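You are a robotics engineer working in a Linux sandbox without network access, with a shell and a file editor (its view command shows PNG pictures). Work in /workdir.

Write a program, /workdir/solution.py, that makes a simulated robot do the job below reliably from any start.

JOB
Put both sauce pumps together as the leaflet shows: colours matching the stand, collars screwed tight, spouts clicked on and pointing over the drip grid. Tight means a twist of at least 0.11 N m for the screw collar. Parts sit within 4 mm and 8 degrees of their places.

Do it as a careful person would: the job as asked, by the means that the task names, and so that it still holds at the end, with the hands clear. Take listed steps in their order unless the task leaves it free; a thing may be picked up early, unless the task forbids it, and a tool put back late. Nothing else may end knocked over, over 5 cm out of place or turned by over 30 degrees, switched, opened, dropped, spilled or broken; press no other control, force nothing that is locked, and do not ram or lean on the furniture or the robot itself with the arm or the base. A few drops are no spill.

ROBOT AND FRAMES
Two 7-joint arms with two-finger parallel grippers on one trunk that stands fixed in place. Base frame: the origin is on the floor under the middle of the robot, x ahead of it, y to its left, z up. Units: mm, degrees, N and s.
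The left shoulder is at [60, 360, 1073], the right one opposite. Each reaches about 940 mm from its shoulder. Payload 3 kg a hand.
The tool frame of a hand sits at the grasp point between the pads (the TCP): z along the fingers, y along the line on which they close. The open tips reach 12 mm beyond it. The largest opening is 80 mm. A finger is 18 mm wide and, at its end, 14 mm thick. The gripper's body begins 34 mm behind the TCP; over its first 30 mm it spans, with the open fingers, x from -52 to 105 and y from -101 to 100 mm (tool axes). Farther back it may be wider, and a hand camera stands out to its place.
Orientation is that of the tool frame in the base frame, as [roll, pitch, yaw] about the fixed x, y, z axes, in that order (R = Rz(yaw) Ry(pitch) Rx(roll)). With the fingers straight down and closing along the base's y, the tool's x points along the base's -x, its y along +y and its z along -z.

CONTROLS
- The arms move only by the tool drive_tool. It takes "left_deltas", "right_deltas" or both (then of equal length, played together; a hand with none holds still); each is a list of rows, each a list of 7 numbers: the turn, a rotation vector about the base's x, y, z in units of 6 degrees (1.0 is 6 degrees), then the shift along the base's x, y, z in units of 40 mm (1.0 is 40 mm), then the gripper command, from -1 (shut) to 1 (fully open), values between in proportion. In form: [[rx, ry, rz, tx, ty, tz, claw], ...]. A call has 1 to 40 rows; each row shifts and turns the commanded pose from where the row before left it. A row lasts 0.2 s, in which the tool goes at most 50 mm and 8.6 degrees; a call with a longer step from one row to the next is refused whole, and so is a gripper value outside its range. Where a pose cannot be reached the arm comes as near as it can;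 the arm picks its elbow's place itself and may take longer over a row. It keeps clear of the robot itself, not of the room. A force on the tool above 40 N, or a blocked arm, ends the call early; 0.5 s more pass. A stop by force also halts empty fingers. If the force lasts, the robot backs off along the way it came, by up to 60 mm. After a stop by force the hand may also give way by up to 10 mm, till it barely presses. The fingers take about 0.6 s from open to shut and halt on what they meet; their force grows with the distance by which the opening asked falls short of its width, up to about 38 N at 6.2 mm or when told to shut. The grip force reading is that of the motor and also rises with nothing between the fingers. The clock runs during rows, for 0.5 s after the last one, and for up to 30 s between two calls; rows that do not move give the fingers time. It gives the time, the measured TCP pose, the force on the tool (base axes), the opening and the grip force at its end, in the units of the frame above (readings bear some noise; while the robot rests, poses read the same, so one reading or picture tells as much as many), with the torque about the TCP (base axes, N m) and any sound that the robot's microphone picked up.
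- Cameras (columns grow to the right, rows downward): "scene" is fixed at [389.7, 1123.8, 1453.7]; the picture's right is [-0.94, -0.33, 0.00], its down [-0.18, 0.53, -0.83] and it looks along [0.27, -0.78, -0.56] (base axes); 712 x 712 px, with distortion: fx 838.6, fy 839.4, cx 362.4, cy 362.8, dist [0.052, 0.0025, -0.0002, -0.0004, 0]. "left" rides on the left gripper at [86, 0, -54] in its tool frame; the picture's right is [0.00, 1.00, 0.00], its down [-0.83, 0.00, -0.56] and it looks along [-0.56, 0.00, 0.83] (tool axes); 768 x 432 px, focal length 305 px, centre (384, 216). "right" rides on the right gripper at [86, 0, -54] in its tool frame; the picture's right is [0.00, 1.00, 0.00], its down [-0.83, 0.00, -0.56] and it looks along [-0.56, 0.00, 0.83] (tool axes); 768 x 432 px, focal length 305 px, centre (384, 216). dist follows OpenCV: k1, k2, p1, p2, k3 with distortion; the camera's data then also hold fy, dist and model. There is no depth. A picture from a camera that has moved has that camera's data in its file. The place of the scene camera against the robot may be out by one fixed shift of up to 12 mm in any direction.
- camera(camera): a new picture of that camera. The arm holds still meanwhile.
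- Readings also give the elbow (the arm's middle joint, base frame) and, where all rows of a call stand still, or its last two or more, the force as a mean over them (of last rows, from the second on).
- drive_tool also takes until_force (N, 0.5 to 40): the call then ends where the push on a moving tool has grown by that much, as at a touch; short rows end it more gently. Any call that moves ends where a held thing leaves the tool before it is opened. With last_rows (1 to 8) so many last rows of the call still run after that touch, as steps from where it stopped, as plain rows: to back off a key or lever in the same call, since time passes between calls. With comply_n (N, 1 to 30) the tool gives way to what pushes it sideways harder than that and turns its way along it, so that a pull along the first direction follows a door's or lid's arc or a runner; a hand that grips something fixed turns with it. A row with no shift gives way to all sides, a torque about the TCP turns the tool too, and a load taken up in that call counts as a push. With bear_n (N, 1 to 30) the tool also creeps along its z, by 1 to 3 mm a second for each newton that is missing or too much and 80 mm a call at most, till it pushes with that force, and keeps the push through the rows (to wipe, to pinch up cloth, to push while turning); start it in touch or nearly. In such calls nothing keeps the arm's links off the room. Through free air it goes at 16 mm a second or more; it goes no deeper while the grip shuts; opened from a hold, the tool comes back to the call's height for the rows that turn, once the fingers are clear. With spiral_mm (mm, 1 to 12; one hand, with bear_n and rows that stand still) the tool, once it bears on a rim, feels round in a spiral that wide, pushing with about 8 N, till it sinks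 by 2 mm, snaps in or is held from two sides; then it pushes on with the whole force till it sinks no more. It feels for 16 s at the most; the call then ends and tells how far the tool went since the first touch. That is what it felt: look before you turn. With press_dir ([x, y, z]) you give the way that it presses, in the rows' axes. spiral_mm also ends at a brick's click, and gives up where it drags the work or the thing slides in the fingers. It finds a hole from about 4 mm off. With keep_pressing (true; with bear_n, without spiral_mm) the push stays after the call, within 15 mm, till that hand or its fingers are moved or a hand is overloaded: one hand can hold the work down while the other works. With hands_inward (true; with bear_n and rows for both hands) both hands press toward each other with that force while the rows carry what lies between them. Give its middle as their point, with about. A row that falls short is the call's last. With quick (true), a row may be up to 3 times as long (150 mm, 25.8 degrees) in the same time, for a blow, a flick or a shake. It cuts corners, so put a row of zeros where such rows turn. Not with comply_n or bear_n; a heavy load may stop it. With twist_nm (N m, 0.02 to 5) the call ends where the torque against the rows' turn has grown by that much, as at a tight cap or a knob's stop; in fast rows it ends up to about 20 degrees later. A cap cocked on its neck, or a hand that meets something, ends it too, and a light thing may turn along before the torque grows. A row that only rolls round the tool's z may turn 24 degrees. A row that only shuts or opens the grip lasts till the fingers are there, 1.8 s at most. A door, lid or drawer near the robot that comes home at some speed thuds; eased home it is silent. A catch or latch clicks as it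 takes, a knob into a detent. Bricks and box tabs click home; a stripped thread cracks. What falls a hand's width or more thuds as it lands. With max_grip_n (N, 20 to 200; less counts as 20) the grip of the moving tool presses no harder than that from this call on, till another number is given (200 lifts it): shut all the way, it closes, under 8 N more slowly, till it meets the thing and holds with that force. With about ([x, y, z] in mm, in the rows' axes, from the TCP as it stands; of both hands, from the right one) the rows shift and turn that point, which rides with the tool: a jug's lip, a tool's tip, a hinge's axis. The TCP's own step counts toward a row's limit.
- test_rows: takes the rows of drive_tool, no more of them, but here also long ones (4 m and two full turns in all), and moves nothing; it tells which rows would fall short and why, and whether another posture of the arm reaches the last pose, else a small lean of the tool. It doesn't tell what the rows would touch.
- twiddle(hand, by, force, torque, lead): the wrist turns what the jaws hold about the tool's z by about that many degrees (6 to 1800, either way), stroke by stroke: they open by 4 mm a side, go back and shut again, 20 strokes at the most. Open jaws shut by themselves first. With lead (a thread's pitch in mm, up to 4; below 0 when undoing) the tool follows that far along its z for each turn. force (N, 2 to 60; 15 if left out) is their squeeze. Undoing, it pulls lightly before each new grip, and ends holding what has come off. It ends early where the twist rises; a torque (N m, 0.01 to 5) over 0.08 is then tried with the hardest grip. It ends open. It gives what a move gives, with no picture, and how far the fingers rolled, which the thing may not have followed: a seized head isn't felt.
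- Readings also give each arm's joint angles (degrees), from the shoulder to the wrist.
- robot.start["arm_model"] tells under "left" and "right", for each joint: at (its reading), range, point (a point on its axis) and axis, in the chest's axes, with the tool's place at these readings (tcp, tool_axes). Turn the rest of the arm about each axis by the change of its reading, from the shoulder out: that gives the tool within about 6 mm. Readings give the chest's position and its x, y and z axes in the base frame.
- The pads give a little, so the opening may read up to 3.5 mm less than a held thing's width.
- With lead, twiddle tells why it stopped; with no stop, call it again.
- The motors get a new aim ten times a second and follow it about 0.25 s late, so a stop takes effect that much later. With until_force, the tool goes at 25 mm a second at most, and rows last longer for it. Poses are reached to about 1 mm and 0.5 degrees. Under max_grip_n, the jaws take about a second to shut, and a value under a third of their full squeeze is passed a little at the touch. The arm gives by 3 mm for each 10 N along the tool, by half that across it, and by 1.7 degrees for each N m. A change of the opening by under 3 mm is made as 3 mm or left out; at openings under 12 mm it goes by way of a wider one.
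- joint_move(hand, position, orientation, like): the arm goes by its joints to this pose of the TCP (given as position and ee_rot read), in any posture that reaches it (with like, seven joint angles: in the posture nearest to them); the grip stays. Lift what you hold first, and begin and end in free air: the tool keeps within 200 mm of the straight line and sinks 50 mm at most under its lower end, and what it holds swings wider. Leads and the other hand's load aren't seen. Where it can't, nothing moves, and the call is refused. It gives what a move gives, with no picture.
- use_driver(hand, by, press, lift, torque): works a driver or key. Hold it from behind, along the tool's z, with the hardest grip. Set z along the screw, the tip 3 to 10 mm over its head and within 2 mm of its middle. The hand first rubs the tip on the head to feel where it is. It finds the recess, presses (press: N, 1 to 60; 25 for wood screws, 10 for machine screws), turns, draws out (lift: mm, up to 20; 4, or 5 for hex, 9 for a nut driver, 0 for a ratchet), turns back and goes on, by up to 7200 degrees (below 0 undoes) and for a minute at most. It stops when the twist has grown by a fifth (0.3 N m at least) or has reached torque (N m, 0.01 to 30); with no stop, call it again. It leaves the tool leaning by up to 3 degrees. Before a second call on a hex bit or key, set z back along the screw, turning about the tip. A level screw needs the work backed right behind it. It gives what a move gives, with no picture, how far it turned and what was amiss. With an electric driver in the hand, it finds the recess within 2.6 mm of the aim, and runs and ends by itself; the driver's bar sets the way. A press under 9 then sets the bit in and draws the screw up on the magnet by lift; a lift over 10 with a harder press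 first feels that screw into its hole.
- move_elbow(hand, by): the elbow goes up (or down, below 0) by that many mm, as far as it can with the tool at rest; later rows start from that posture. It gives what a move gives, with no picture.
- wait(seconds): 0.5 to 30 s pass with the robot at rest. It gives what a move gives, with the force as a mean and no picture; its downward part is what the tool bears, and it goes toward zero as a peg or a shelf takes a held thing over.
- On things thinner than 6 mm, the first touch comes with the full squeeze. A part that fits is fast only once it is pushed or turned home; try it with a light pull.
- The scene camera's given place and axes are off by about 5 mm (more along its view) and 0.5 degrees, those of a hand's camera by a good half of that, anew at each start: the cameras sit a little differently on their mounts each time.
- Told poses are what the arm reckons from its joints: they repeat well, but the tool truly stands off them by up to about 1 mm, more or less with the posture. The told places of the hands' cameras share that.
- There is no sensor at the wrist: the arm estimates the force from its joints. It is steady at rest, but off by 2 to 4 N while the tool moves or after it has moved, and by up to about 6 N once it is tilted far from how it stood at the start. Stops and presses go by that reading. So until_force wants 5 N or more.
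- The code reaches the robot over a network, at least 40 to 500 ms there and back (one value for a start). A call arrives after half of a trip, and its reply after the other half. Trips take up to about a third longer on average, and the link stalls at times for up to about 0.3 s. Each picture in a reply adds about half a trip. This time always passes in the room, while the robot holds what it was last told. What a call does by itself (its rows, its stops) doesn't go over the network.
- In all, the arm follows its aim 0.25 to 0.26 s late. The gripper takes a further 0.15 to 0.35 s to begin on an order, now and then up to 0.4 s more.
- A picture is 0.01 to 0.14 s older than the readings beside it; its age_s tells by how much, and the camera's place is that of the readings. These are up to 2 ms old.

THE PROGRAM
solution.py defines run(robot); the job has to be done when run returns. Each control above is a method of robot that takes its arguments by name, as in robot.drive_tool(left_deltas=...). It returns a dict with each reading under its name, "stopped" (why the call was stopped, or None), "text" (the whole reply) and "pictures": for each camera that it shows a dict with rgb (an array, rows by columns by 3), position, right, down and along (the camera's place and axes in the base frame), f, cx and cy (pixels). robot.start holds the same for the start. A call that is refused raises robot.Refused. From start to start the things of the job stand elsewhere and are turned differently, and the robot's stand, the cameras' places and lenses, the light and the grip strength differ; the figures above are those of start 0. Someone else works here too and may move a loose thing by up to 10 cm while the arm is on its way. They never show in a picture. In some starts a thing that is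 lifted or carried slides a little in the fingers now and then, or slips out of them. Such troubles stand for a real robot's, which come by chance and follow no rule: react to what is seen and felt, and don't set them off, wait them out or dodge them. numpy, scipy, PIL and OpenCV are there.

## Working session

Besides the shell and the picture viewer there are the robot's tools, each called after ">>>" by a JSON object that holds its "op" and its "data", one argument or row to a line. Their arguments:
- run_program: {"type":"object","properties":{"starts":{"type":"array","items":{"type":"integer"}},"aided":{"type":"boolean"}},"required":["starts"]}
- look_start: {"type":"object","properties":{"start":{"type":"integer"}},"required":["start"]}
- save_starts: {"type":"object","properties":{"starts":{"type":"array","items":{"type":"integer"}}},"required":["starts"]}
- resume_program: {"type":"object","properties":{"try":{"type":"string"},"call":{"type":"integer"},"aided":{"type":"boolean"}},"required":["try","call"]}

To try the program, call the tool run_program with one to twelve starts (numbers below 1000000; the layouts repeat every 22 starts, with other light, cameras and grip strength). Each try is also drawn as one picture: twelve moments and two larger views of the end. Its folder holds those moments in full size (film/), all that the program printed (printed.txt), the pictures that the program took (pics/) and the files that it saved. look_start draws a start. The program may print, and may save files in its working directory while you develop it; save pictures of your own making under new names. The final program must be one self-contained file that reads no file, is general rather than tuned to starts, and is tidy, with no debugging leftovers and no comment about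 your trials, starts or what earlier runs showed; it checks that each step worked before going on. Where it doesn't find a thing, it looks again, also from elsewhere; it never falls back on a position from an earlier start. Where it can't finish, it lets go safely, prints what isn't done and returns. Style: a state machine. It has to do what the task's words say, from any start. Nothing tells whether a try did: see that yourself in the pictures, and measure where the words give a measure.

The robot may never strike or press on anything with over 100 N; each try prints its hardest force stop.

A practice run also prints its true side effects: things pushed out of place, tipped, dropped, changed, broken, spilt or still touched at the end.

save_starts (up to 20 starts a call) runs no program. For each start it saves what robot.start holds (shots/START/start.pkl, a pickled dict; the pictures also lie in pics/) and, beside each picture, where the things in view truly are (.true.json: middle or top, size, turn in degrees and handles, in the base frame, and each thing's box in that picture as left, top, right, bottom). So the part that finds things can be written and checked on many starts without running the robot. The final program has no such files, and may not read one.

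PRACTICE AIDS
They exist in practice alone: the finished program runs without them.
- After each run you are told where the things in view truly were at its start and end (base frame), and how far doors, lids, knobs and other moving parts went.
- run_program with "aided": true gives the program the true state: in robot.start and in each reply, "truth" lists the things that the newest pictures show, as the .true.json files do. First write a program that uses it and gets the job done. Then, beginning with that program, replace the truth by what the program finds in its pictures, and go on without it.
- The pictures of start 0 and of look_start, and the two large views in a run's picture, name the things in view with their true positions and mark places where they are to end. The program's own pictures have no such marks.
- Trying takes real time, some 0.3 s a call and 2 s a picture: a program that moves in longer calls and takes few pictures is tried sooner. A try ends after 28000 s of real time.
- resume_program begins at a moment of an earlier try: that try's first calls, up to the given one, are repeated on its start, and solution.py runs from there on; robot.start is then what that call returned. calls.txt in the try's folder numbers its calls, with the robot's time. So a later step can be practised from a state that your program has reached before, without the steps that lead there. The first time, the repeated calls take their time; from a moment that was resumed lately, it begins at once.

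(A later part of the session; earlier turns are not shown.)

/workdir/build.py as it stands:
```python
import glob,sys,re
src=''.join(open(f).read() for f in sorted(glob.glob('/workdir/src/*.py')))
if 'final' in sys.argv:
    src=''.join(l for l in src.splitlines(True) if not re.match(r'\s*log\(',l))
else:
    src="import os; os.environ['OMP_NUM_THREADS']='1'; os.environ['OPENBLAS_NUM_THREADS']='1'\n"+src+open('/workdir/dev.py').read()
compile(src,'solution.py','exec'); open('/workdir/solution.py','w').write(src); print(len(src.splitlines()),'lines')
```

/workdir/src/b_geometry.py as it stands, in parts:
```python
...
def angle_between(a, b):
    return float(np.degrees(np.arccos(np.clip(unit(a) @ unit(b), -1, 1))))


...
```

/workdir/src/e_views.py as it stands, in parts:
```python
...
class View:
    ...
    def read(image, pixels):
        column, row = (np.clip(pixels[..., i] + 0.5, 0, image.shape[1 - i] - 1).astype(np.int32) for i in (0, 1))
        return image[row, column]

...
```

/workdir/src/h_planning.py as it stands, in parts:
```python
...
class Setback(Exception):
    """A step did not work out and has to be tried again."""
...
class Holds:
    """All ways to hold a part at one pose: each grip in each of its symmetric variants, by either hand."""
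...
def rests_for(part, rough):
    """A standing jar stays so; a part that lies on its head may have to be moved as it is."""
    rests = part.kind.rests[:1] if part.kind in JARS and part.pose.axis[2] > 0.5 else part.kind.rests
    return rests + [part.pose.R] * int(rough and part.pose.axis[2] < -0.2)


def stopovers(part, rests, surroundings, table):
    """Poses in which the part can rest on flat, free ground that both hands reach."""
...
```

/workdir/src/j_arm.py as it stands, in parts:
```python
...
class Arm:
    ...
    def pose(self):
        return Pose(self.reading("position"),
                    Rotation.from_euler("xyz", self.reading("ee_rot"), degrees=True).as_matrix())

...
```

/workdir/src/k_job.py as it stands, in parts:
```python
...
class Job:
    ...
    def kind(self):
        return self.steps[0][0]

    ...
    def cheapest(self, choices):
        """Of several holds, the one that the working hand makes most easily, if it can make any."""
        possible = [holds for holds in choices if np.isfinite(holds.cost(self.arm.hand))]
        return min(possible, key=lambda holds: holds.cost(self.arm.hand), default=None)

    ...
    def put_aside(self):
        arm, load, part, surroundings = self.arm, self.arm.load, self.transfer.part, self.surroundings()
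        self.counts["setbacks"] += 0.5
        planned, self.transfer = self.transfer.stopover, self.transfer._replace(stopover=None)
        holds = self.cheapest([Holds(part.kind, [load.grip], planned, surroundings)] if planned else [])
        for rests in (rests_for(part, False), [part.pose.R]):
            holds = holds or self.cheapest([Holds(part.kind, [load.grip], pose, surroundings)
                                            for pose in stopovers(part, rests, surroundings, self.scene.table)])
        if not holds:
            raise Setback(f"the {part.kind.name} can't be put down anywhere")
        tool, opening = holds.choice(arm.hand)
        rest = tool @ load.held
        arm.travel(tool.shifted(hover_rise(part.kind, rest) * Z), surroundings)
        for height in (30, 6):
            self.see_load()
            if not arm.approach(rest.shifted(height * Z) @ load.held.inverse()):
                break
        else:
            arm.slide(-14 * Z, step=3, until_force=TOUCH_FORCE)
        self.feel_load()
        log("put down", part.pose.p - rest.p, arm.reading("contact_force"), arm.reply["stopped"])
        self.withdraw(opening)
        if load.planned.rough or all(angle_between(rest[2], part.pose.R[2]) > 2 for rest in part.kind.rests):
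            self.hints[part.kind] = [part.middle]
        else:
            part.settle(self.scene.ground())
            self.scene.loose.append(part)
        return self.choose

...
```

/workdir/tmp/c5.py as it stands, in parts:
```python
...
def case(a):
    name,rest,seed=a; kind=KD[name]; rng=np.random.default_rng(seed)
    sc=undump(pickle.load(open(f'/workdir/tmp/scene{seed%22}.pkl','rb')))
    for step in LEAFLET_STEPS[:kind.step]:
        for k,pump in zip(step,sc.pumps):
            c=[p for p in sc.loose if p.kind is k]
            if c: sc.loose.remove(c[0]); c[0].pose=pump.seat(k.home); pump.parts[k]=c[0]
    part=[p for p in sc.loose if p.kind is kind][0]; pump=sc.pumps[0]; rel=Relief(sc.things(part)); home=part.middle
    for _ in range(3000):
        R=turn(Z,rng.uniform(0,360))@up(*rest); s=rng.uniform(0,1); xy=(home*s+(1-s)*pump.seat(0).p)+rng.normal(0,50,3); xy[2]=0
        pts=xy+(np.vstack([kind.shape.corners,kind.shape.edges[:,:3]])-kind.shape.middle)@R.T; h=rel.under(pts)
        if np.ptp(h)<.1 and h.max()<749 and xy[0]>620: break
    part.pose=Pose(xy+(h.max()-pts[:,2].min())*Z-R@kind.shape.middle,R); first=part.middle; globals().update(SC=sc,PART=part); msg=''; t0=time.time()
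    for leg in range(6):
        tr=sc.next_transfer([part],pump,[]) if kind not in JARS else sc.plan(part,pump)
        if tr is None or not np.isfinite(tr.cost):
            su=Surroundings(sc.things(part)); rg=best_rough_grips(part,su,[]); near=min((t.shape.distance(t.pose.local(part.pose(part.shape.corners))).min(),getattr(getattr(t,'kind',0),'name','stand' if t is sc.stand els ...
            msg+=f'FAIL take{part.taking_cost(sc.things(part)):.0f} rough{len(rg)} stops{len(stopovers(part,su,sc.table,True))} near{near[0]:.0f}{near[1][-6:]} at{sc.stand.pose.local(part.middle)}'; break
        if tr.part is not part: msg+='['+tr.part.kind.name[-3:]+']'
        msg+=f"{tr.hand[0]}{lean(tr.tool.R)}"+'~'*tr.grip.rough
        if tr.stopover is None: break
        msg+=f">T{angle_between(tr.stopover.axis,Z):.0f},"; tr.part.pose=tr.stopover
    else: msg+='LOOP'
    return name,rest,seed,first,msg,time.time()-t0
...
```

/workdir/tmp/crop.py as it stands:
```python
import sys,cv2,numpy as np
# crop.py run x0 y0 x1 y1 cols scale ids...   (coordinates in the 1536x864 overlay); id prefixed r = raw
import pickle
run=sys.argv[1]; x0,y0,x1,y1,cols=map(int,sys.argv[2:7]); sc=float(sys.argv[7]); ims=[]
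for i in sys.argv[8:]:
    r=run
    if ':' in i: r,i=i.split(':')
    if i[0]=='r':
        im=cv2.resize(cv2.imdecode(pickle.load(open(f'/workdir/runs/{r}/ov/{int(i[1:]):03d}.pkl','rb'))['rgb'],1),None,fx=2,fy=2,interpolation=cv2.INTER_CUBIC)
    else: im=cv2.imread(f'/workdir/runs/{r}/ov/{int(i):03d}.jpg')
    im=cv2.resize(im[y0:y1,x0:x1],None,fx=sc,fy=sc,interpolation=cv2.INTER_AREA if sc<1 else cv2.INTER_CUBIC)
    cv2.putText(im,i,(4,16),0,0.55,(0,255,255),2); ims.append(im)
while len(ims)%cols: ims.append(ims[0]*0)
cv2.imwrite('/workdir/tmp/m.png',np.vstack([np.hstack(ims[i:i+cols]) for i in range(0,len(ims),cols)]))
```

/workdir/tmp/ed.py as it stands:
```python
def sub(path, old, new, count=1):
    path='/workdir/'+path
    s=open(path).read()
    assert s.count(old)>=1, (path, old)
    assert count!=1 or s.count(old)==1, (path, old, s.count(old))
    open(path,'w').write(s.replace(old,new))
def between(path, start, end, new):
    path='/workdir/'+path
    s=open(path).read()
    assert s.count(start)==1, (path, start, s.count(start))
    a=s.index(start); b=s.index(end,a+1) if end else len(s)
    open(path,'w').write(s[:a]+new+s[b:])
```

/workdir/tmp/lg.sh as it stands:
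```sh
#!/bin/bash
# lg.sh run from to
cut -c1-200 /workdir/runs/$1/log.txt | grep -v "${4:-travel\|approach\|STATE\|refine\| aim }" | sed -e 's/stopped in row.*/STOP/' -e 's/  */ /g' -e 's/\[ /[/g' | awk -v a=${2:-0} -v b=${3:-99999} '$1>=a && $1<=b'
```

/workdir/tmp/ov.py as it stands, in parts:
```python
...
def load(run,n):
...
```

```bash
cd /workdir && cat > tmp/e.py <<'E'
exec(open('/workdir/tmp/ed.py').read())
between('src/k_job.py','''        holds = self.cheapest([Holds(part.kind, [load.grip], planned''','''        if not holds:
            raise Setback(f"the {part.kind.name} can't be put down anywhere")''','''
        def best_of(poses):
            return self.cheapest([Holds(part.kind, [load.grip], pose, surroundings) for pose in poses if pose])

        holds = best_of([planned]) or best_of(stopovers(part, rests_for(part, False), surroundings, self.scene.table))
        unsure = load.planned.rough or not holds
        holds = holds or best_of(stopovers(part, [part.pose.R], surroundings, self.scene.table))
''')
sub('src/k_job.py','''        if load.planned.rough or all(angle_between(rest[2], part.pose.R[2]) > 2 for rest in part.kind.rests):
''','''        if unsure:
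''')
E
python tmp/e.py; sed -i 's/stopovers(part,su,sc.table,True)/stopovers(part,rests_for(part,True),su,sc.table)/' tmp/c5.py; python build.py; echo 0.35 > drops.txt; python tmp/p2.py 17 12 2>&1 | tail -30 | cut -c1-160
```

```text
2256 lines
17 *bal:L5>5(18) jar:L47>52 bar:L16>16,L58>15 16 17s 
12  14 10s 
```

>>> {"op": "run_program", "data": {
  "starts": [39,56,33,37,43,38,58,32,27,28,31,63],
  "aided": true
}}

```text
start 39: the program ran to its end; ended at 1346 s after 715 calls; force stops 0; side effects: none; picture: runs/023_start39/film.png
truly, at the start (base frame, mm): pump stand middle [744.0, 154.0, 765.0], turned -52.0 degrees; sesame oil jar middle [952.0, 552.0, 790.0], turned 126.0 degrees; pump barrel middle [825.0, 445.0, 767.0], turned 71.0 degrees; valve ball middle [590.0, 394.0, 755.0], turned -151.0 degrees; pump spring middle [664.0, 316.0, 765.0], turned -172.0 degrees; pump plunger middle [715.0, 444.0, 779.0], turned -16.0 degrees; soy sauce jar middle [834.0, -214.0, 793.0], turned -75.0 degrees; pump barrel middle [844.0, -117.0, 804.0], turned -38.0 degrees; valve ball middle [798.0, 47.0, 747.0], turned 110.0 degrees; pump spring middle [772.0, -68.0, 765.0], turned 110.0 degrees; pump plunger middle [593.0, 48.0, 747.0], turned 7.0 degrees; screw collar middle [662.0, 528.0, 757.0], turned 45.0 degrees; sesame oil spout middle [747.0, 579.0, 759.0], turned 53.0 degrees; screw collar middle [695.0, -111.0, 757.0], turned 75.0 degrees; soy sauce spout middle [606.0, -248.0, 765.0], turned 90.0 degrees; pump rack middle [758.0, -145.0, 782.0], turned -90.0 degrees
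truly, at the end (base frame, mm): pump stand middle [744.0, 154.0, 765.0], turned -52.0 degrees; sesame oil jar middle [732.0, 203.0, 793.0], turned 126.0 degrees; pump barrel middle [788.0, 130.0, 813.0], turned -53.0 degrees; pump plunger middle [730.0, 202.0, 876.0], turned -121.0 degrees; soy sauce jar middle [788.0, 130.0, 793.0], turned -54.0 degrees; pump barrel middle [731.0, 203.0, 813.0], turned 126.0 degrees; pump plunger middle [787.0, 129.0, 876.0], turned -162.0 degrees; screw collar middle [731.0, 203.0, 861.0], turned 29.0 degrees; sesame oil spout middle [707.0, 186.0, 907.0], turned -54.0 degrees; screw collar middle [788.0, 130.0, 861.0], turned 109.0 degrees; soy sauce spout middle [766.0, 112.0, 908.0], turned -54.0 degrees
Setback: the barrel slipped out of the fingers
Setback: the barrel is no longer where it was
Setback: the plunger slipped out of the fingers
Setback: the stand is no longer where it was
Setback: the stand is no longer where it was
Setback: the stand is no longer where it was
Setback: the collar slipped out of the fingers
Setback: the soy sauce spout slipped out of the fingers
Both pumps are put together.

start 56: the program ran to its end; ended at 1221 s after 721 calls; force stops 0; side effects: none; picture: runs/023_start56/film.png
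truly, at the start (base frame, mm): pump stand middle [669.0, 202.0, 765.0], turned -108.0 degrees; sesame oil jar middle [846.0, 640.0, 793.0], turned 158.0 degrees; pump barrel middle [829.0, 349.0, 793.0], turned 97.0 degrees; valve ball middle [783.0, 414.0, 755.0], turned 140.0 degrees; pump spring middle [719.0, 509.0, 765.0], turned 104.0 degrees; pump plunger middle [619.0, 644.0, 779.0], turned -116.0 degrees; soy sauce jar middle [812.0, -271.0, 790.0], turned 147.0 degrees; pump barrel middle [805.0, -159.0, 767.0], turned -175.0 degrees; valve ball middle [743.0, 44.0, 755.0], turned 140.0 degrees; pump spring middle [613.0, -79.0, 765.0], turned 136.0 degrees; pump plunger middle [665.0, -160.0, 779.0], turned 50.0 degrees; screw collar middle [641.0, 600.0, 757.0], turned -1.0 degrees; sesame oil spout middle [737.0, 633.0, 759.0], turned 121.0 degrees; screw collar middle [649.0, -11.0, 757.0], turned 148.0 degrees; soy sauce spout middle [599.0, -190.0, 753.0], turned 102.0 degrees; pump rack middle [748.0, -98.0, 782.0], turned -87.0 degrees
truly, at the end (base frame, mm): pump stand middle [669.0, 202.0, 765.0], turned -108.0 degrees; sesame oil jar middle [701.0, 240.0, 793.0], turned 71.0 degrees; pump barrel middle [701.0, 240.0, 813.0], turned 72.0 degrees; pump plunger middle [700.0, 241.0, 876.0], turned -138.0 degrees; soy sauce jar middle [674.0, 150.0, 793.0], turned 72.0 degrees; pump barrel middle [674.0, 150.0, 813.0], turned 72.0 degrees; pump plunger middle [673.0, 151.0, 876.0], turned 116.0 degrees; screw collar middle [674.0, 150.0, 861.0], turned 32.0 degrees; sesame oil spout middle [674.0, 251.0, 908.0], turned -108.0 degrees; screw collar middle [701.0, 240.0, 861.0], turned 10.0 degrees; soy sauce spout middle [647.0, 162.0,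 907.0], turned -112.0 degrees
Setback: the sesame oil jar slipped out of the fingers
Setback: the soy sauce jar slipped out of the fingers
Setback: the barrel slipped out of the fingers
Setback: the plunger slipped out of the fingers
Setback: the collar slipped out of the fingers
Setback: the sesame oil spout slipped out of the fingers
Setback: the soy sauce spout slipped out of the fingers
Setback: the soy sauce spout was not gripped as planned
Both pumps are put together.

start 33: the program ran to its end; ended at 1771 s after 966 calls; force stops 0; side effects: none; picture: runs/023_start33/film.png
truly, at the start (base frame, mm): pump stand middle [753.0, 199.0, 765.0], turned -162.0 degrees; sesame oil jar middle [855.0, 674.0, 793.0], turned 44.0 degrees; pump barrel middle [881.0, 377.0, 793.0], turned 121.0 degrees; valve ball middle [754.0, 336.0, 747.0], turned 51.0 degrees; pump spring middle [632.0, 507.0, 765.0], turned -15.0 degrees; pump plunger middle [622.0, 462.0, 779.0], turned -169.0 degrees; soy sauce jar middle [826.0, -95.0, 793.0], turned 125.0 degrees; pump barrel middle [818.0, -268.0, 793.0], turned -16.0 degrees; valve ball middle [624.0, 33.0, 755.0], turned -41.0 degrees; pump spring middle [770.0, -15.0, 765.0], turned -26.0 degrees; pump plunger middle [746.0, 92.0, 747.0], turned -69.0 degrees; screw collar middle [719.0, 563.0, 757.0], turned 95.0 degrees; sesame oil spout middle [599.0, 610.0, 753.0], turned 68.0 degrees; screw collar middle [624.0, -39.0, 757.0], turned 81.0 degrees; soy sauce spout middle [687.0, -217.0, 759.0], turned 74.0 degrees; pump rack middle [758.0, -95.0, 782.0], turned -90.0 degrees
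truly, at the end (base frame, mm): pump stand middle [753.0, 199.0, 765.0], turned -162.0 degrees; sesame oil jar middle [803.0, 194.0, 793.0], turned 16.0 degrees; pump barrel middle [716.0, 166.0, 813.0], turned -162.0 degrees; pump plunger middle [802.0, 195.0, 876.0], turned -22.0 degrees; soy sauce jar middle [716.0, 166.0, 793.0], turned -164.0 degrees; pump barrel middle [802.0, 193.0, 813.0], turned -164.0 degrees; pump plunger middle [717.0, 166.0, 876.0], turned 49.0 degrees; screw collar middle [716.0, 166.0, 861.0], turned 48.0 degrees; sesame oil spout middle [794.0, 222.0, 907.0], turned -161.0 degrees; screw collar middle [802.0, 193.0, 861.0], turned -40.0 degrees; soy sauce spout middle [678.0, -302.0, 750.0], turned 60.0 degrees
Setback: the barrel slipped out of the fingers
Setback: the barrel slipped out of the fingers
Setback: the plunger slipped out of the fingers
Setback: the left arm was stopped on its way
Setback: the plunger slipped out of the fingers
Setback: the plunger slipped out of the fingers
Setback: the collar slipped out of the fingers
Setback: the soy sauce spout is no longer where it was
Setback: the soy sauce spout slipped out of the fingers
Setback: the soy sauce spout did not go in
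Setback: the soy sauce spout did not go in
Setback: the soy sauce spout did not go in
Setback: the soy sauce spout did not go in
Setback: the soy sauce spout did not go in
Setback: the soy sauce spout did not go in
Setback: the soy sauce spout did not go in
Setback: the soy sauce spout did not go in
Setback: the soy sauce spout slipped out of the fingers
Setback: the soy sauce spout slipped out of the fingers
Setback: the stand is no longer where it was
Not done: soy sauce spout (soy sauce pump), sesame oil spout (sesame oil pump)

start 37: the program ran to its end; ended at 1290 s after 744 calls; force stops 0; side effects: none; picture: runs/023_start37/film.png
truly, at the start (base frame, mm): pump stand middle [712.0, 214.0, 765.0], turned 12.0 degrees; sesame oil jar middle [863.0, 568.0, 793.0], turned -92.0 degrees; pump barrel middle [826.0, 418.0, 767.0], turned -60.0 degrees; valve ball middle [776.0, 568.0, 755.0], turned -151.0 degrees; pump spring middle [741.0, 608.0, 765.0], turned 44.0 degrees; pump plunger middle [717.0, 527.0, 779.0], turned -4.0 degrees; soy sauce jar middle [843.0, -100.0, 793.0], turned -78.0 degrees; pump barrel middle [873.0, 11.0, 767.0], turned 138.0 degrees; valve ball middle [610.0, -111.0, 755.0], turned -79.0 degrees; pump spring middle [794.0, -183.0, 765.0], turned 94.0 degrees; pump plunger middle [586.0, 15.0, 771.0], turned -120.0 degrees; screw collar middle [755.0, 669.0, 755.0], turned 145.0 degrees; sesame oil spout middle [634.0, 684.0, 750.0], turned 164.0 degrees; screw collar middle [667.0, -158.0, 757.0], turned 133.0 degrees; soy sauce spout middle [708.0, -244.0, 759.0], turned 34.0 degrees; pump rack middle [775.0, -94.0, 782.0], turned -91.0 degrees
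truly, at the end (base frame, mm): pump stand middle [712.0, 214.0, 765.0], turned 12.0 degrees; sesame oil jar middle [662.0, 225.0, 793.0], turned -168.0 degrees; pump barrel middle [753.0, 244.0, 813.0], turned 10.0 degrees; pump plunger middle [661.0, 224.0, 876.0], turned -56.0 degrees; soy sauce jar middle [753.0, 244.0, 793.0], turned 10.0 degrees; pump barrel middle [661.0, 225.0, 813.0], turned 12.0 degrees; pump plunger middle [753.0, 243.0, 876.0], turned 51.0 degrees; screw collar middle [753.0, 244.0, 861.0], turned 111.0 degrees; sesame oil spout middle [666.0, 196.0, 907.0], turned 12.0 degrees; screw collar middle [661.0, 225.0, 861.0], turned 21.0 degrees; soy sauce spout middle [758.0, 215.0, 907.0], turned 10.0 degrees
Setback: the sesame oil jar is no longer where it was
Setback: the barrel slipped out of the fingers
Setback: the barrel slipped out of the fingers
Setback: the collar slipped out of the fingers
Setback: the sesame oil spout slipped out of the fingers
Setback: there is no room for the planned grip
Setback: the sesame oil spout is no longer where it was
Both pumps are put together.

start 43: the program ran to its end; ended at 1300 s after 721 calls; force stops 0; side effects: none; picture: runs/023_start43/film.png
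truly, at the start (base frame, mm): pump stand middle [812.0, 205.0, 765.0], turned 95.0 degrees; sesame oil jar middle [811.0, 511.0, 793.0], turned -59.0 degrees; pump barrel middle [931.0, 383.0, 793.0], turned -175.0 degrees; valve ball middle [721.0, 562.0, 755.0], turned -49.0 degrees; pump spring middle [717.0, 637.0, 765.0], turned 55.0 degrees; pump plunger middle [695.0, 511.0, 779.0], turned 85.0 degrees; soy sauce jar middle [911.0, -274.0, 789.0], turned 166.0 degrees; pump barrel middle [866.0, -75.0, 770.0], turned -29.0 degrees; valve ball middle [702.0, 35.0, 755.0], turned -57.0 degrees; pump spring middle [656.0, -238.0, 765.0], turned 175.0 degrees; pump plunger middle [690.0, -211.0, 779.0], turned 98.0 degrees; screw collar middle [600.0, 451.0, 757.0], turned 25.0 degrees; sesame oil spout middle [690.0, 382.0, 759.0], turned -10.0 degrees; screw collar middle [641.0, -26.0, 757.0], turned 30.0 degrees; soy sauce spout middle [695.0, -93.0, 759.0], turned -93.0 degrees; pump rack middle [781.0, -97.0, 782.0], turned -89.0 degrees
truly, at the end (base frame, mm): pump stand middle [812.0, 205.0, 765.0], turned 95.0 degrees; sesame oil jar middle [797.0, 157.0, 793.0], turned -87.0 degrees; pump barrel middle [797.0, 157.0, 813.0], turned 94.0 degrees; pump plunger middle [798.0, 158.0, 876.0], turned 96.0 degrees; soy sauce jar middle [788.0, 249.0, 793.0], turned -87.0 degrees; pump barrel middle [788.0, 249.0, 813.0], turned -86.0 degrees; pump plunger middle [789.0, 250.0, 876.0], turned 110.0 degrees; screw collar middle [788.0, 249.0, 861.0], turned 42.0 degrees; sesame oil spout middle [825.0, 160.0, 908.0], turned 93.0 degrees; screw collar middle [797.0, 157.0, 861.0], turned 82.0 degrees; soy sauce spout middle [817.0, 252.0, 908.0], turned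 93.0 degrees
Setback: the soy sauce jar slipped out of the fingers
Setback: the ball slipped out of the fingers
Setback: the spring slipped out of the fingers
Setback: the plunger slipped out of the fingers
Setback: the collar slipped out of the fingers
Setback: the sesame oil spout slipped out of the fingers
Both pumps are put together.

start 38: the program ran to its end; ended at 1213 s after 706 calls; force stops 0; side effects: none; picture: runs/023_start38/film.png
truly, at the start (base frame, mm): pump stand middle [750.0, 224.0, 765.0], turned 49.0 degrees; sesame oil jar middle [934.0, 593.0, 792.0], turned 67.0 degrees; pump barrel middle [827.0, 388.0, 767.0], turned -3.0 degrees; valve ball middle [651.0, 567.0, 755.0], turned 127.0 degrees; pump spring middle [571.0, 573.0, 748.0], turned 89.0 degrees; pump plunger middle [708.0, 387.0, 779.0], turned 7.0 degrees; soy sauce jar middle [838.0, -166.0, 793.0], turned -62.0 degrees; pump barrel middle [808.0, 43.0, 764.0], turned 95.0 degrees; valve ball middle [737.0, 45.0, 755.0], turned -178.0 degrees; pump spring middle [579.0, 12.0, 757.0], turned -126.0 degrees; pump plunger middle [657.0, -234.0, 779.0], turned 114.0 degrees; screw collar middle [684.0, 508.0, 757.0], turned -144.0 degrees; sesame oil spout middle [794.0, 679.0, 752.0], turned 106.0 degrees; screw collar middle [708.0, -64.0, 757.0], turned -83.0 degrees; soy sauce spout middle [612.0, -80.0, 759.0], turned 65.0 degrees; pump rack middle [758.0, -95.0, 782.0], turned -90.0 degrees
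truly, at the end (base frame, mm): pump stand middle [750.0, 224.0, 765.0], turned 49.0 degrees; sesame oil jar middle [705.0, 202.0, 793.0], turned 47.0 degrees; pump barrel middle [705.0, 202.0, 813.0], turned 47.0 degrees; pump plunger middle [706.0, 201.0, 876.0], turned -78.0 degrees; soy sauce jar middle [766.0, 272.0, 793.0], turned 47.0 degrees; pump barrel middle [765.0, 272.0, 813.0], turned -135.0 degrees; pump plunger middle [766.0, 271.0, 876.0], turned 45.0 degrees; screw collar middle [705.0, 202.0, 861.0], turned 98.0 degrees; sesame oil spout middle [727.0, 182.0, 907.0], turned 47.0 degrees; screw collar middle [765.0, 272.0, 861.0], turned 140.0 degrees; soy sauce spout middle [785.0, 251.0, 908.0], turned 47.0 degrees
Setback: the sesame oil jar slipped out of the fingers
Setback: the spring slipped out of the fingers
Setback: the spring has turned between the fingers
Setback: the spring did not go in
Setback: the spring did not go in
Setback: the spring did not go in
Setback: the collar slipped out of the fingers
Setback: the collar did not go in
Setback: the collar did not go in
Both pumps are put together.

start 58: the program ran to its end; ended at 1324 s after 738 calls; force stops 0; side effects: none; picture: runs/023_start58/film.png
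truly, at the start (base frame, mm): pump stand middle [681.0, 203.0, 765.0], turned -74.0 degrees; sesame oil jar middle [937.0, 340.0, 785.0], turned -52.0 degrees; pump barrel middle [831.0, 675.0, 793.0], turned 117.0 degrees; valve ball middle [630.0, 599.0, 755.0], turned -56.0 degrees; pump spring middle [699.0, 550.0, 765.0], turned 144.0 degrees; pump plunger middle [681.0, 442.0, 779.0], turned -110.0 degrees; soy sauce jar middle [822.0, -287.0, 785.0], turned -93.0 degrees; pump barrel middle [817.0, 17.0, 767.0], turned 159.0 degrees; valve ball middle [666.0, -64.0, 755.0], turned 52.0 degrees; pump spring middle [719.0, -62.0, 765.0], turned 136.0 degrees; pump plunger middle [641.0, -209.0, 779.0], turned -173.0 degrees; screw collar middle [769.0, 366.0, 757.0], turned 3.0 degrees; sesame oil spout middle [613.0, 511.0, 759.0], turned 0.0 degrees; screw collar middle [583.0, -203.0, 755.0], turned -100.0 degrees; soy sauce spout middle [723.0, -235.0, 759.0], turned 78.0 degrees; pump rack middle [758.0, -95.0, 782.0], turned -90.0 degrees
truly, at the end (base frame, mm): pump stand middle [681.0, 203.0, 765.0], turned -74.0 degrees; sesame oil jar middle [689.0, 253.0, 793.0], turned 105.0 degrees; pump barrel middle [689.0, 254.0, 813.0], turned -75.0 degrees; pump plunger middle [688.0, 253.0, 876.0], turned 5.0 degrees; soy sauce jar middle [714.0, 165.0, 793.0], turned -76.0 degrees; pump barrel middle [714.0, 165.0, 813.0], turned -75.0 degrees; pump plunger middle [713.0, 166.0, 876.0], turned 17.0 degrees; screw collar middle [689.0, 254.0, 861.0], turned -117.0 degrees; sesame oil spout middle [661.0, 244.0, 907.0], turned -72.0 degrees; screw collar middle [714.0, 165.0, 861.0], turned -106.0 degrees; soy sauce spout middle [686.0, 159.0, 908.0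], turned -75.0 degrees
Setback: the barrel slipped out of the fingers
Setback: the spring slipped out of the fingers
Setback: the collar slipped out of the fingers
Setback: the stand is no longer where it was
Setback: the collar did not go in
Setback: the stand is no longer where it was
Setback: the stand is no longer where it was
Setback: the stand is no longer where it was
Both pumps are put together.

start 32: the program ran to its end; ended at 1299 s after 683 calls; force stops 0; side effects: none; picture: runs/023_start32/film.png
truly, at the start (base frame, mm): pump stand middle [760.0, 217.0, 765.0], turned -7.0 degrees; sesame oil jar middle [890.0, 385.0, 793.0], turned -14.0 degrees; pump barrel middle [807.0, 664.0, 766.0], turned -146.0 degrees; valve ball middle [737.0, 304.0, 747.0], turned -111.0 degrees; pump spring middle [669.0, 463.0, 765.0], turned -38.0 degrees; pump plunger middle [780.0, 510.0, 779.0], turned -136.0 degrees; soy sauce jar middle [885.0, -190.0, 793.0], turned -88.0 degrees; pump barrel middle [899.0, -269.0, 793.0], turned -82.0 degrees; valve ball middle [705.0, 45.0, 747.0], turned -155.0 degrees; pump spring middle [741.0, -241.0, 765.0], turned 33.0 degrees; pump plunger middle [677.0, -253.0, 779.0], turned 65.0 degrees; screw collar middle [610.0, 422.0, 757.0], turned -110.0 degrees; sesame oil spout middle [688.0, 575.0, 759.0], turned 6.0 degrees; screw collar middle [624.0, -122.0, 757.0], turned -12.0 degrees; soy sauce spout middle [636.0, 59.0, 754.0], turned -153.0 degrees
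truly, at the end (base frame, mm): pump stand middle [760.0, 217.0, 765.0], turned -7.0 degrees; sesame oil jar middle [717.0, 243.0, 793.0], turned -9.0 degrees; pump barrel middle [806.0, 232.0, 813.0], turned -8.0 degrees; pump plunger middle [717.0, 242.0, 876.0], turned -103.0 degrees; soy sauce jar middle [807.0, 232.0, 793.0], turned -8.0 degrees; pump barrel middle [716.0, 243.0, 813.0], turned -9.0 degrees; pump plunger middle [807.0, 230.0, 876.0], turned 129.0 degrees; screw collar middle [716.0, 243.0, 861.0], turned 168.0 degrees; sesame oil spout middle [714.0, 214.0, 908.0], turned -9.0 degrees; screw collar middle [806.0, 232.0, 861.0], turned 9.0 degrees; soy sauce spout middle [802.0, 202.0, 907.0], turned -9.0 degrees; pump rack middle [745.0, 528.0, 782.0], turned -90.0 degrees
Setback: the stand is no longer where it was
Setback: the stand is no longer where it was
Setback: the stand is no longer where it was
Setback: the stand is no longer where it was
Setback: the spring slipped out of the fingers
Setback: the plunger slipped out of the fingers
Both pumps are put together.

start 27: the program ran to its end; ended at 1891 s after 862 calls; force stops 0; side effects: none; picture: runs/023_start27/film.png
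truly, at the start (base frame, mm): pump stand middle [749.0, 163.0, 765.0], turned 146.0 degrees; sesame oil jar middle [952.0, 541.0, 789.0], turned 166.0 degrees; pump barrel middle [809.0, 337.0, 767.0], turned -6.0 degrees; valve ball middle [621.0, 541.0, 755.0], turned 149.0 degrees; pump spring middle [748.0, 420.0, 765.0], turned 107.0 degrees; pump plunger middle [786.0, 440.0, 779.0], turned -85.0 degrees; soy sauce jar middle [857.0, -329.0, 789.0], turned -64.0 degrees; pump barrel middle [812.0, -33.0, 767.0], turned 17.0 degrees; valve ball middle [771.0, -110.0, 755.0], turned 160.0 degrees; pump spring middle [602.0, -134.0, 765.0], turned 180.0 degrees; pump plunger middle [736.0, 33.0, 747.0], turned 5.0 degrees; screw collar middle [635.0, 358.0, 757.0], turned 45.0 degrees; sesame oil spout middle [638.0, 603.0, 759.0], turned -96.0 degrees; screw collar middle [592.0, -17.0, 754.0], turned -165.0 degrees; soy sauce spout middle [696.0, -183.0, 759.0], turned 37.0 degrees; pump rack middle [752.0, -159.0, 782.0], turned -84.0 degrees
truly, at the end (base frame, mm): pump stand middle [749.0, 163.0, 765.0], turned 146.0 degrees; sesame oil jar middle [775.0, 120.0, 793.0], turned 146.0 degrees; pump barrel middle [699.0, 172.0, 813.0], turned -36.0 degrees; pump plunger middle [699.0, 173.0, 876.0], turned -43.0 degrees; soy sauce jar middle [700.0, 172.0, 793.0], turned -36.0 degrees; pump barrel middle [775.0, 121.0, 813.0], turned -35.0 degrees; pump plunger middle [775.0, 122.0, 876.0], turned 125.0 degrees; screw collar middle [775.0, 121.0, 861.0], turned 69.0 degrees; sesame oil spout middle [790.0, 146.0, 907.0], turned 146.0 degrees; screw collar middle [699.0, 172.0, 861.0], turned -77.0 degrees; soy sauce spout middle [714.0, 197.0, 907.0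], turned 146.0 degrees
Setback: the barrel slipped out of the fingers
Setback: the plunger slipped out of the fingers
Setback: the plunger slipped out of the fingers
Setback: the stand is no longer where it was
Setback: the stand is no longer where it was
Setback: the stand is no longer where it was
Setback: the stand is no longer where it was
Setback: the stand is no longer where it was
Setback: the stand is no longer where it was
Setback: the stand is no longer where it was
Setback: the stand is no longer where it was
Setback: the soy sauce spout slipped out of the fingers
Both pumps are put together.

start 28: the program ran to its end; ended at 925 s after 595 calls; force stops 0; side effects: pump spring oil on the floor; picture: runs/023_start28/film.png
truly, at the start (base frame, mm): pump stand middle [787.0, 174.0, 765.0], turned 87.0 degrees; sesame oil jar middle [907.0, 596.0, 793.0], turned -11.0 degrees; pump barrel middle [833.0, 413.0, 774.0], turned -64.0 degrees; valve ball middle [637.0, 365.0, 755.0], turned 154.0 degrees; pump spring middle [616.0, 480.0, 765.0], turned 109.0 degrees; pump plunger middle [618.0, 305.0, 771.0], turned 55.0 degrees; soy sauce jar middle [884.0, -311.0, 790.0], turned 140.0 degrees; pump barrel middle [864.0, -17.0, 767.0], turned 5.0 degrees; valve ball middle [634.0, 4.0, 755.0], turned -82.0 degrees; pump spring middle [739.0, -252.0, 765.0], turned -27.0 degrees; pump plunger middle [605.0, -174.0, 779.0], turned -79.0 degrees; screw collar middle [759.0, 331.0, 755.0], turned 178.0 degrees; sesame oil spout middle [714.0, 591.0, 759.0], turned -18.0 degrees; screw collar middle [719.0, -65.0, 757.0], turned -3.0 degrees; soy sauce spout middle [690.0, 15.0, 759.0], turned -143.0 degrees; pump rack middle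 [751.0, -135.0, 782.0], turned -90.0 degrees
truly, at the end (base frame, mm): pump stand middle [787.0, 174.0, 765.0], turned 87.0 degrees; sesame oil jar middle [765.0, 128.0, 793.0], turned -93.0 degrees; pump barrel middle [765.0, 128.0, 813.0], turned -93.0 degrees; valve ball middle [769.0, 222.0, 804.0], turned 171.0 degrees; pump plunger middle [618.0, 305.0, 771.0], turned 55.0 degrees; soy sauce jar middle [770.0, 222.0, 793.0], turned -94.0 degrees; pump barrel middle [770.0, 223.0, 813.0], turned -94.0 degrees; pump spring middle [765.0, 128.0, 828.0], turned 0.0 degrees; pump plunger middle [605.0, -174.0, 779.0], turned -79.0 degrees; screw collar middle [759.0, 331.0, 755.0], turned 177.0 degrees; sesame oil spout middle [714.0, 591.0, 759.0], turned -18.0 degrees; screw collar middle [719.0, -65.0, 757.0], turned -3.0 degrees; soy sauce spout middle [690.0, 15.0, 759.0], turned -143.0 degrees
Setback: the barrel slipped out of the fingers
Setback: the ball slipped out of the fingers
Setback: the spring slipped out of the fingers
Setback: no spring is to be found on the table; one may sit on the pump
Setback: the spring is not clearly seen in its place
Setback: the spring is not clearly seen in its place
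Setback: the spring is not in its place
Setback: no spring is to be found on the table; one may sit on the pump
Setback: the spring is not clearly seen in its place
Setback: the spring is not clearly seen in its place
Setback: the spring is not in its place
Setback: no spring is to be found on the table; one may sit on the pump
Setback: the spring is not clearly seen in its place
Setback: the spring is not clearly seen in its place
Not done: spring (soy sauce pump), plunger (sesame oil pump), plunger (soy sauce pump), collar (sesame oil pump), collar (soy sauce pump), sesame oil spout (sesame oil pump), soy sauce spout (soy sauce pump)

start 31: the program ran to its end; ended at 1663 s after 817 calls; force stops 0; side effects: none; picture: runs/023_start31/film.png
truly, at the start (base frame, mm): pump stand middle [726.0, 208.0, 765.0], turned 173.0 degrees; sesame oil jar middle [842.0, 599.0, 793.0], turned 99.0 degrees; pump barrel middle [812.0, 408.0, 793.0], turned 5.0 degrees; valve ball middle [754.0, 456.0, 755.0], turned -15.0 degrees; pump spring middle [609.0, 538.0, 765.0], turned 103.0 degrees; pump plunger middle [579.0, 627.0, 747.0], turned -106.0 degrees; soy sauce jar middle [921.0, -237.0, 793.0], turned -53.0 degrees; pump barrel middle [874.0, -101.0, 767.0], turned -28.0 degrees; valve ball middle [626.0, 27.0, 755.0], turned 108.0 degrees; pump spring middle [646.0, -81.0, 765.0], turned 158.0 degrees; pump plunger middle [747.0, -179.0, 779.0], turned 5.0 degrees; screw collar middle [658.0, 491.0, 757.0], turned -10.0 degrees; sesame oil spout middle [711.0, 580.0, 759.0], turned -108.0 degrees; screw collar middle [785.0, -255.0, 755.0], turned -55.0 degrees; soy sauce spout middle [697.0, -13.0, 759.0], turned -157.0 degrees
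truly, at the end (base frame, mm): pump stand middle [726.0, 208.0, 765.0], turned 173.0 degrees; sesame oil jar middle [770.0, 183.0, 793.0], turned 172.0 degrees; pump barrel middle [770.0, 183.0, 813.0], turned -7.0 degrees; pump plunger middle [677.0, 195.0, 876.0], turned 26.0 degrees; soy sauce jar middle [678.0, 193.0, 793.0], turned -9.0 degrees; pump barrel middle [678.0, 194.0, 813.0], turned -9.0 degrees; pump plunger middle [770.0, 184.0, 876.0], turned 35.0 degrees; screw collar middle [770.0, 183.0, 861.0], turned 155.0 degrees; sesame oil spout middle [773.0, 212.0, 908.0], turned 173.0 degrees; screw collar middle [678.0, 194.0, 861.0], turned 82.0 degrees; soy sauce spout middle [680.0, 223.0, 907.0], turned 173.0 degrees
Setback: the soy sauce jar slipped out of the fingers
Setback: the ball slipped out of the fingers
Setback: the spring slipped out of the fingers
Setback: the collar slipped out of the fingers
Setback: the soy sauce spout slipped out of the fingers
Setback: there is no room for the planned grip
Setback: the soy sauce spout did not go in
Setback: the soy sauce spout did not go in
Setback: the stand is no longer where it was
Both pumps are put together.

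start 63: the program ran to its end; ended at 1009 s after 543 calls; force stops 0; side effects: none; picture: runs/023_start63/film.png
truly, at the start (base frame, mm): pump stand middle [705.0, 218.0, 765.0], turned 115.0 degrees; sesame oil jar middle [842.0, 543.0, 793.0], turned 38.0 degrees; pump barrel middle [834.0, 686.0, 793.0], turned 33.0 degrees; valve ball middle [761.0, 647.0, 755.0], turned 35.0 degrees; pump spring middle [768.0, 476.0, 765.0], turned 21.0 degrees; pump plunger middle [612.0, 437.0, 779.0], turned -46.0 degrees; soy sauce jar middle [834.0, -273.0, 790.0], turned 56.0 degrees; pump barrel middle [817.0, -19.0, 767.0], turned -130.0 degrees; valve ball middle [610.0, -45.0, 755.0], turned 109.0 degrees; pump spring middle [645.0, 72.0, 748.0], turned -3.0 degrees; pump plunger middle [625.0, -135.0, 779.0], turned 5.0 degrees; screw collar middle [671.0, 476.0, 757.0], turned -88.0 degrees; sesame oil spout middle [674.0, 661.0, 759.0], turned 135.0 degrees; screw collar middle [680.0, -90.0, 757.0], turned -144.0 degrees; soy sauce spout middle [673.0, -231.0, 759.0], turned 5.0 degrees
truly, at the end (base frame, mm): pump stand middle [705.0, 218.0, 765.0], turned 115.0 degrees; sesame oil jar middle [706.0, 168.0, 793.0], turned -67.0 degrees; pump barrel middle [706.0, 168.0, 813.0], turned 112.0 degrees; pump plunger middle [707.0, 168.0, 876.0], turned -154.0 degrees; soy sauce jar middle [668.0, 251.0, 793.0], turned 113.0 degrees; pump barrel middle [668.0, 251.0, 813.0], turned -67.0 degrees; screw collar middle [706.0, 168.0, 861.0], turned -55.0 degrees; sesame oil spout middle [733.0, 179.0, 908.0], turned 112.0 degrees; screw collar middle [668.0, 251.0, 861.0], turned 49.0 degrees; soy sauce spout middle [695.0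, 263.0, 907.0], turned 115.0 degrees
Setback: the plunger slipped out of the fingers
Setback: the soy sauce spout slipped out of the fingers
Both pumps are put together.
```

```bash
cd /workdir; grep -B3 "SETBACK the stand is no" runs/023_start*/log.txt | grep -v "STATE\|^--\|SETBACK\|travel\|approach" | cut -c10-170 | sed -e 's/  */ /g' -e 's/\[ /[/g' -e 's/.log.txt//' | head -70; grep -n -B6 "SETBACK the spring slipped" runs/023_start28/log.txt | cut -c1-170
```

```text
start27-838 #400 load plunger@[775.4 119.8 924.5] T0.2 err[-0.6 0.8 0.5] T1 8.70 <115>
start27-838 #400 track [747.3 162. 738.8] 146.07 0.18
start27-856 #410 load plunger@[776.5 119.4 924.3] T0.2 err[-0.5 0.4 0.3] T1 8.70 <119>
start27-856 #410 track [747.6 162.1 738.8] 145.86 0.18
start27-872 #419 load plunger@[775.1 120. 925.1] T0.2 err[-0.9 1. 1.1] T2 9.00 <123>
start27-872 #419 track [747.7 162. 739. ] 145.80 0.17
start27-889 #428 load plunger@[775.2 120.1 923.3] T0.3 err[-0.8 1.1 1.3] T2 9.00 <127>
start27-889 #428 track [748.1 162.1 738.8] 145.74 0.17
start27-1128 #531 load plunger@[699.9 172.9 923. ] T0.3 err[-2.1 -2.1 -1. ] T0 9.00 <153>
start27-1128 #531 track [749.1 163.7 738.7] 145.73 0.32
start27-1153 #543 load plunger@[700.2 173.2 924.2] T0.5 err[-1.8 -1.8 -0.8] T1 9.00 <159>
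start27-1153 #543 track [749.4 164.2 738.5] 146.12 0.16
start27-1178 #555 load plunger@[700.6 173. 923.3] T0.3 err[-2.4 -1. -0.7] T1 9.00 <165>
start27-1178 #555 track [749.2 163.9 738.3] 146.03 0.25
start27-1203 #567 load plunger@[700.2 173.9 924.2] T0.4 err[-1.8 -1.1 -0.8] T1 9.00 <171>
start27-1203 #567 track [749.1 164.1 738.7] 146.15 0.28
start31-1565 #762 load soy sauce spout@[679. 220.7 948.3] T0.1 err[2. 0.7 -0.7] T2 26.90 <220>
start31-1565 #762 track [724.2 207.4 740.6] 173.12 0.30
start32-335 #188 follow 0.62 0.16 0.39 [0.29, 0.31, 0.28] [0.7 -0. -11.3] [-0. -0.2 -0.4]
start32-335 #188 load barrel@[807.6 231.2 918. ] T0.2 err[-13.4 0.2 1. ] T1 24.40 <59>
start32-335 #188 track [756.2 217.5 740. ] -6.75 0.13
start32-358 #198 follow 0.62 0.16 0.25 [0.28, 0.27, 0.28] [-0.1 0.1 -12.7] [0. 0.1 -0.3]
start32-358 #198 load barrel@[807.8 231.2 918.2] T0.1 err[-14.2 0.2 1.2] T1 24.40 <64>
start32-358 #198 track [756.9 217.1 740. ] -6.67 0.13
start32-381 #208 follow 0.62 0.16 0.39 [0.27, 0.3, 0.28] [0.7 0. -11.6] [-0. -0.3 -0.2]
start32-381 #208 load barrel@[807.5 231.3 917.7] T0.1 err[-14.5 0.3 1.7] T1 24.10 <69>
start32-381 #208 track [756.2 217.4 740. ] -6.65 0.13
start32-404 #218 follow 0.62 0.17 0.29 [0.27, 0.3, 0.27] [0.1 -0. -12.9] [0. -0. 0.2]
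start32-404 #218 load barrel@[807. 230.6 917.4] T0.1 err[-15. 0.6 1.4] T2 24.10 <74>
start32-404 #218 track [756.3 217.2 740. ] -6.66 0.12
start33-1750 #953 load soy sauce spout@[707.6 191.3 968.4] T0.1 err[0.6 0.3 0.4] T1 27.00 <256>
start33-1750 #953 track [752.1 197.4 740. ] -162.09 0.35
start39-692 #420 load plunger@[788.7 129.8 945.7] T0.4 err[0.7 -0.2 0.7] T0 9.00 <120>
start39-692 #420 track [743.9 154.3 738.8] -51.88 0.25
start39-717 #432 load plunger@[788.7 129.4 947.6] T0.1 err[0.7 0.4 0.6] T0 8.80 <124>
start39-717 #432 track [743.7 154. 739.1] -51.84 0.24
start39-741 #444 load plunger@[788.3 129.4 948. ] T0.1 err[0.3 0.4 1. ] T0 8.80 <128>
start39-741 #444 track [744.2 154.2 738.7] -51.82 0.31
start58-898 #502 load collar@[716.8 159.6 944.4] T0.1 err[0.8 0.6 0.4] T1 35.60 <140>
start58-898 #502 track [680.6 203.2 739.9] -74.30 0.32
start58-940 #530 load collar@[716.1 159.2 926. ] T0.1 err[2.1 1.2 0. ] T1 35.40 <150>
start58-940 #530 track [680.9 202.9 740.1] -74.12 0.27
start58-969 #549 load collar@[716.8 159.1 927.2] T0.1 err[1.8 1.1 0.2] T1 35.40 <157>
start58-969 #549 track [680.9 203.1 740.2] -74.43 0.29
start58-1040 #592 load collar@[716.8 158.4 944.6] T0.2 err[-0.2 0.4 0.6] T1 35.40 <168>
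start58-1040 #592 track [680.6 203. 740.2] -74.87 0.28
333-526 #338   approach [-0.4  1.   0.1] [-0.1 -0.4 -1.3] None
334-528 #339   approach [-0.6 -0.5 -0.5] [1.  0.7 0.8] None
335-529 #340   approach [ 0.3 -0.3 -0.1] [ 0.3 -0.2  1.4] None
336-530 #341 closed 14.90 15.20
337-537 #346    >> heard: thud, thud
338-537 #346 DROPPED [615.7 479.5 936.4]
339:538 #347 SETBACK the spring slipped out of the fingers
```

```bash
cd /workdir && bash tmp/lg.sh 023_start32 295 460 "STATE\|travel\|approach\|track" | cut -c1-170 | head -40;  python tmp/crop.py 023_start32 380 100 1150 864 4 0.48 56 57 58 59
```

```text
295 #163 load barrel@[716.2 243.1 844.2] T0.5 err[-0.8 0.1 -0.8] T0 25.40 <52>
297 #165 load barrel@[715.9 242.4 826.8] T0.1 err[-1.1 0.4 -0.2] T1 25.40 <53>
300 #167 inserted -1.07 [0.3 -0.8 6.3] None
314 #175 inspect barrel@[717.3 242.9 813.5] T1.3 err[0.3 -0.1 0.5] T0 0.72 [2.1 0.6 19.7] -179.94 <54> <55>
314 #175 plan barrel@[807.7 665.2 767.2] T71.4 err[0.7 1.2 1.2] T71 left 2.42 [0. 0. 104.6] 45.00 27.72 False 41.00 None
317 #177 -> barrel@[806.4 664.4 766.9] T71.4 err[-0.6 0.4 0.9] T71 0.74 1.00 <56>
320 #179 -> barrel@[805.8 664.3 767.6] T71.4 err[-1.2 0.3 1.6] T71 0.79 0.96 <57>
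326 #183 closed 25.20 26
326 #184 load barrel@[805.9 664.4 767.7] T71.5 err[-0.1 -0.6 1.7] T71 25.20 <58>
335 #188 follow 0.62 0.16 0.39 [0.29, 0.31, 0.28] [0.7 -0. -11.3] [-0. -0.2 -0.4]
335 #188 load barrel@[807.6 231.2 918. ] T0.2 err[-13.4 0.2 1. ] T1 24.40 <59>
335 #188 SETBACK the stand is no longer where it was
358 #198 follow 0.62 0.16 0.25 [0.28, 0.27, 0.28] [-0.1 0.1 -12.7] [0. 0.1 -0.3]
358 #198 load barrel@[807.8 231.2 918.2] T0.1 err[-14.2 0.2 1.2] T1 24.40 <64>
358 #198 SETBACK the stand is no longer where it was
381 #208 follow 0.62 0.16 0.39 [0.27, 0.3, 0.28] [0.7 0. -11.6] [-0. -0.3 -0.2]
381 #208 load barrel@[807.5 231.3 917.7] T0.1 err[-14.5 0.3 1.7] T1 24.10 <69>
381 #208 SETBACK the stand is no longer where it was
404 #218 follow 0.62 0.17 0.29 [0.27, 0.3, 0.27] [0.1 -0. -12.9] [0. -0. 0.2]
404 #218 load barrel@[807. 230.6 917.4] T0.1 err[-15. 0.6 1.4] T2 24.10 <74>
404 #218 SETBACK the stand is no longer where it was
422 #228 follow 0.62 0.17 0.13 [0.69, 0.26, 0.72] [-4.5 0.1 -13.9] [-2.6 1.9 1.1]
422 #228 SLID
422 #228 load barrel@[693.8 -171.9 870.9] T72.8 err[-0.2 0.1 1.9] T71 24.10 <79>
427 #230 load barrel@[697.1 -171.4 797.1] T73.6 err[0.1 -0.4 2.1] T72 23.90 <80>
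431 #232 put down [0.1 -0.5 0.3] [0.6 -0.8 -2.2] STOP
435 #235 plan barrel@[698.1 -172.4 767.9] T73.2 err[1.1 -1.4 -27.1] T72 left 1.54 [0. 0. 104.7] 30.00 43.24 False 41.00 None
440 #240 -> barrel@[698.9 -170.8 768. ] T73.2 err[-0.1 0.2 1. ] T73 0.70 0.74 <81>
443 #242 -> barrel@[698.8 -170.7 768.1] T73.2 err[-0.2 0.3 1.1] T73 0.63 0.92 <82>
449 #246 closed 24.60 26
449 #247 load barrel@[699. -170.8 768.1] T73.3 err[0. 0.2 1.1] T73 24.60 <83>
459 #252 follow 0.63 0.44 0.28 [0.66, 0.67, 0.67] [0.1 0. -0.5] [0. 0.4 0.4]
459 #252 SLID
459 #252 load barrel@[807.7 230.7 918. ] T0.3 err[0.7 -0.3 1. ] T0 24.60 <84>
```

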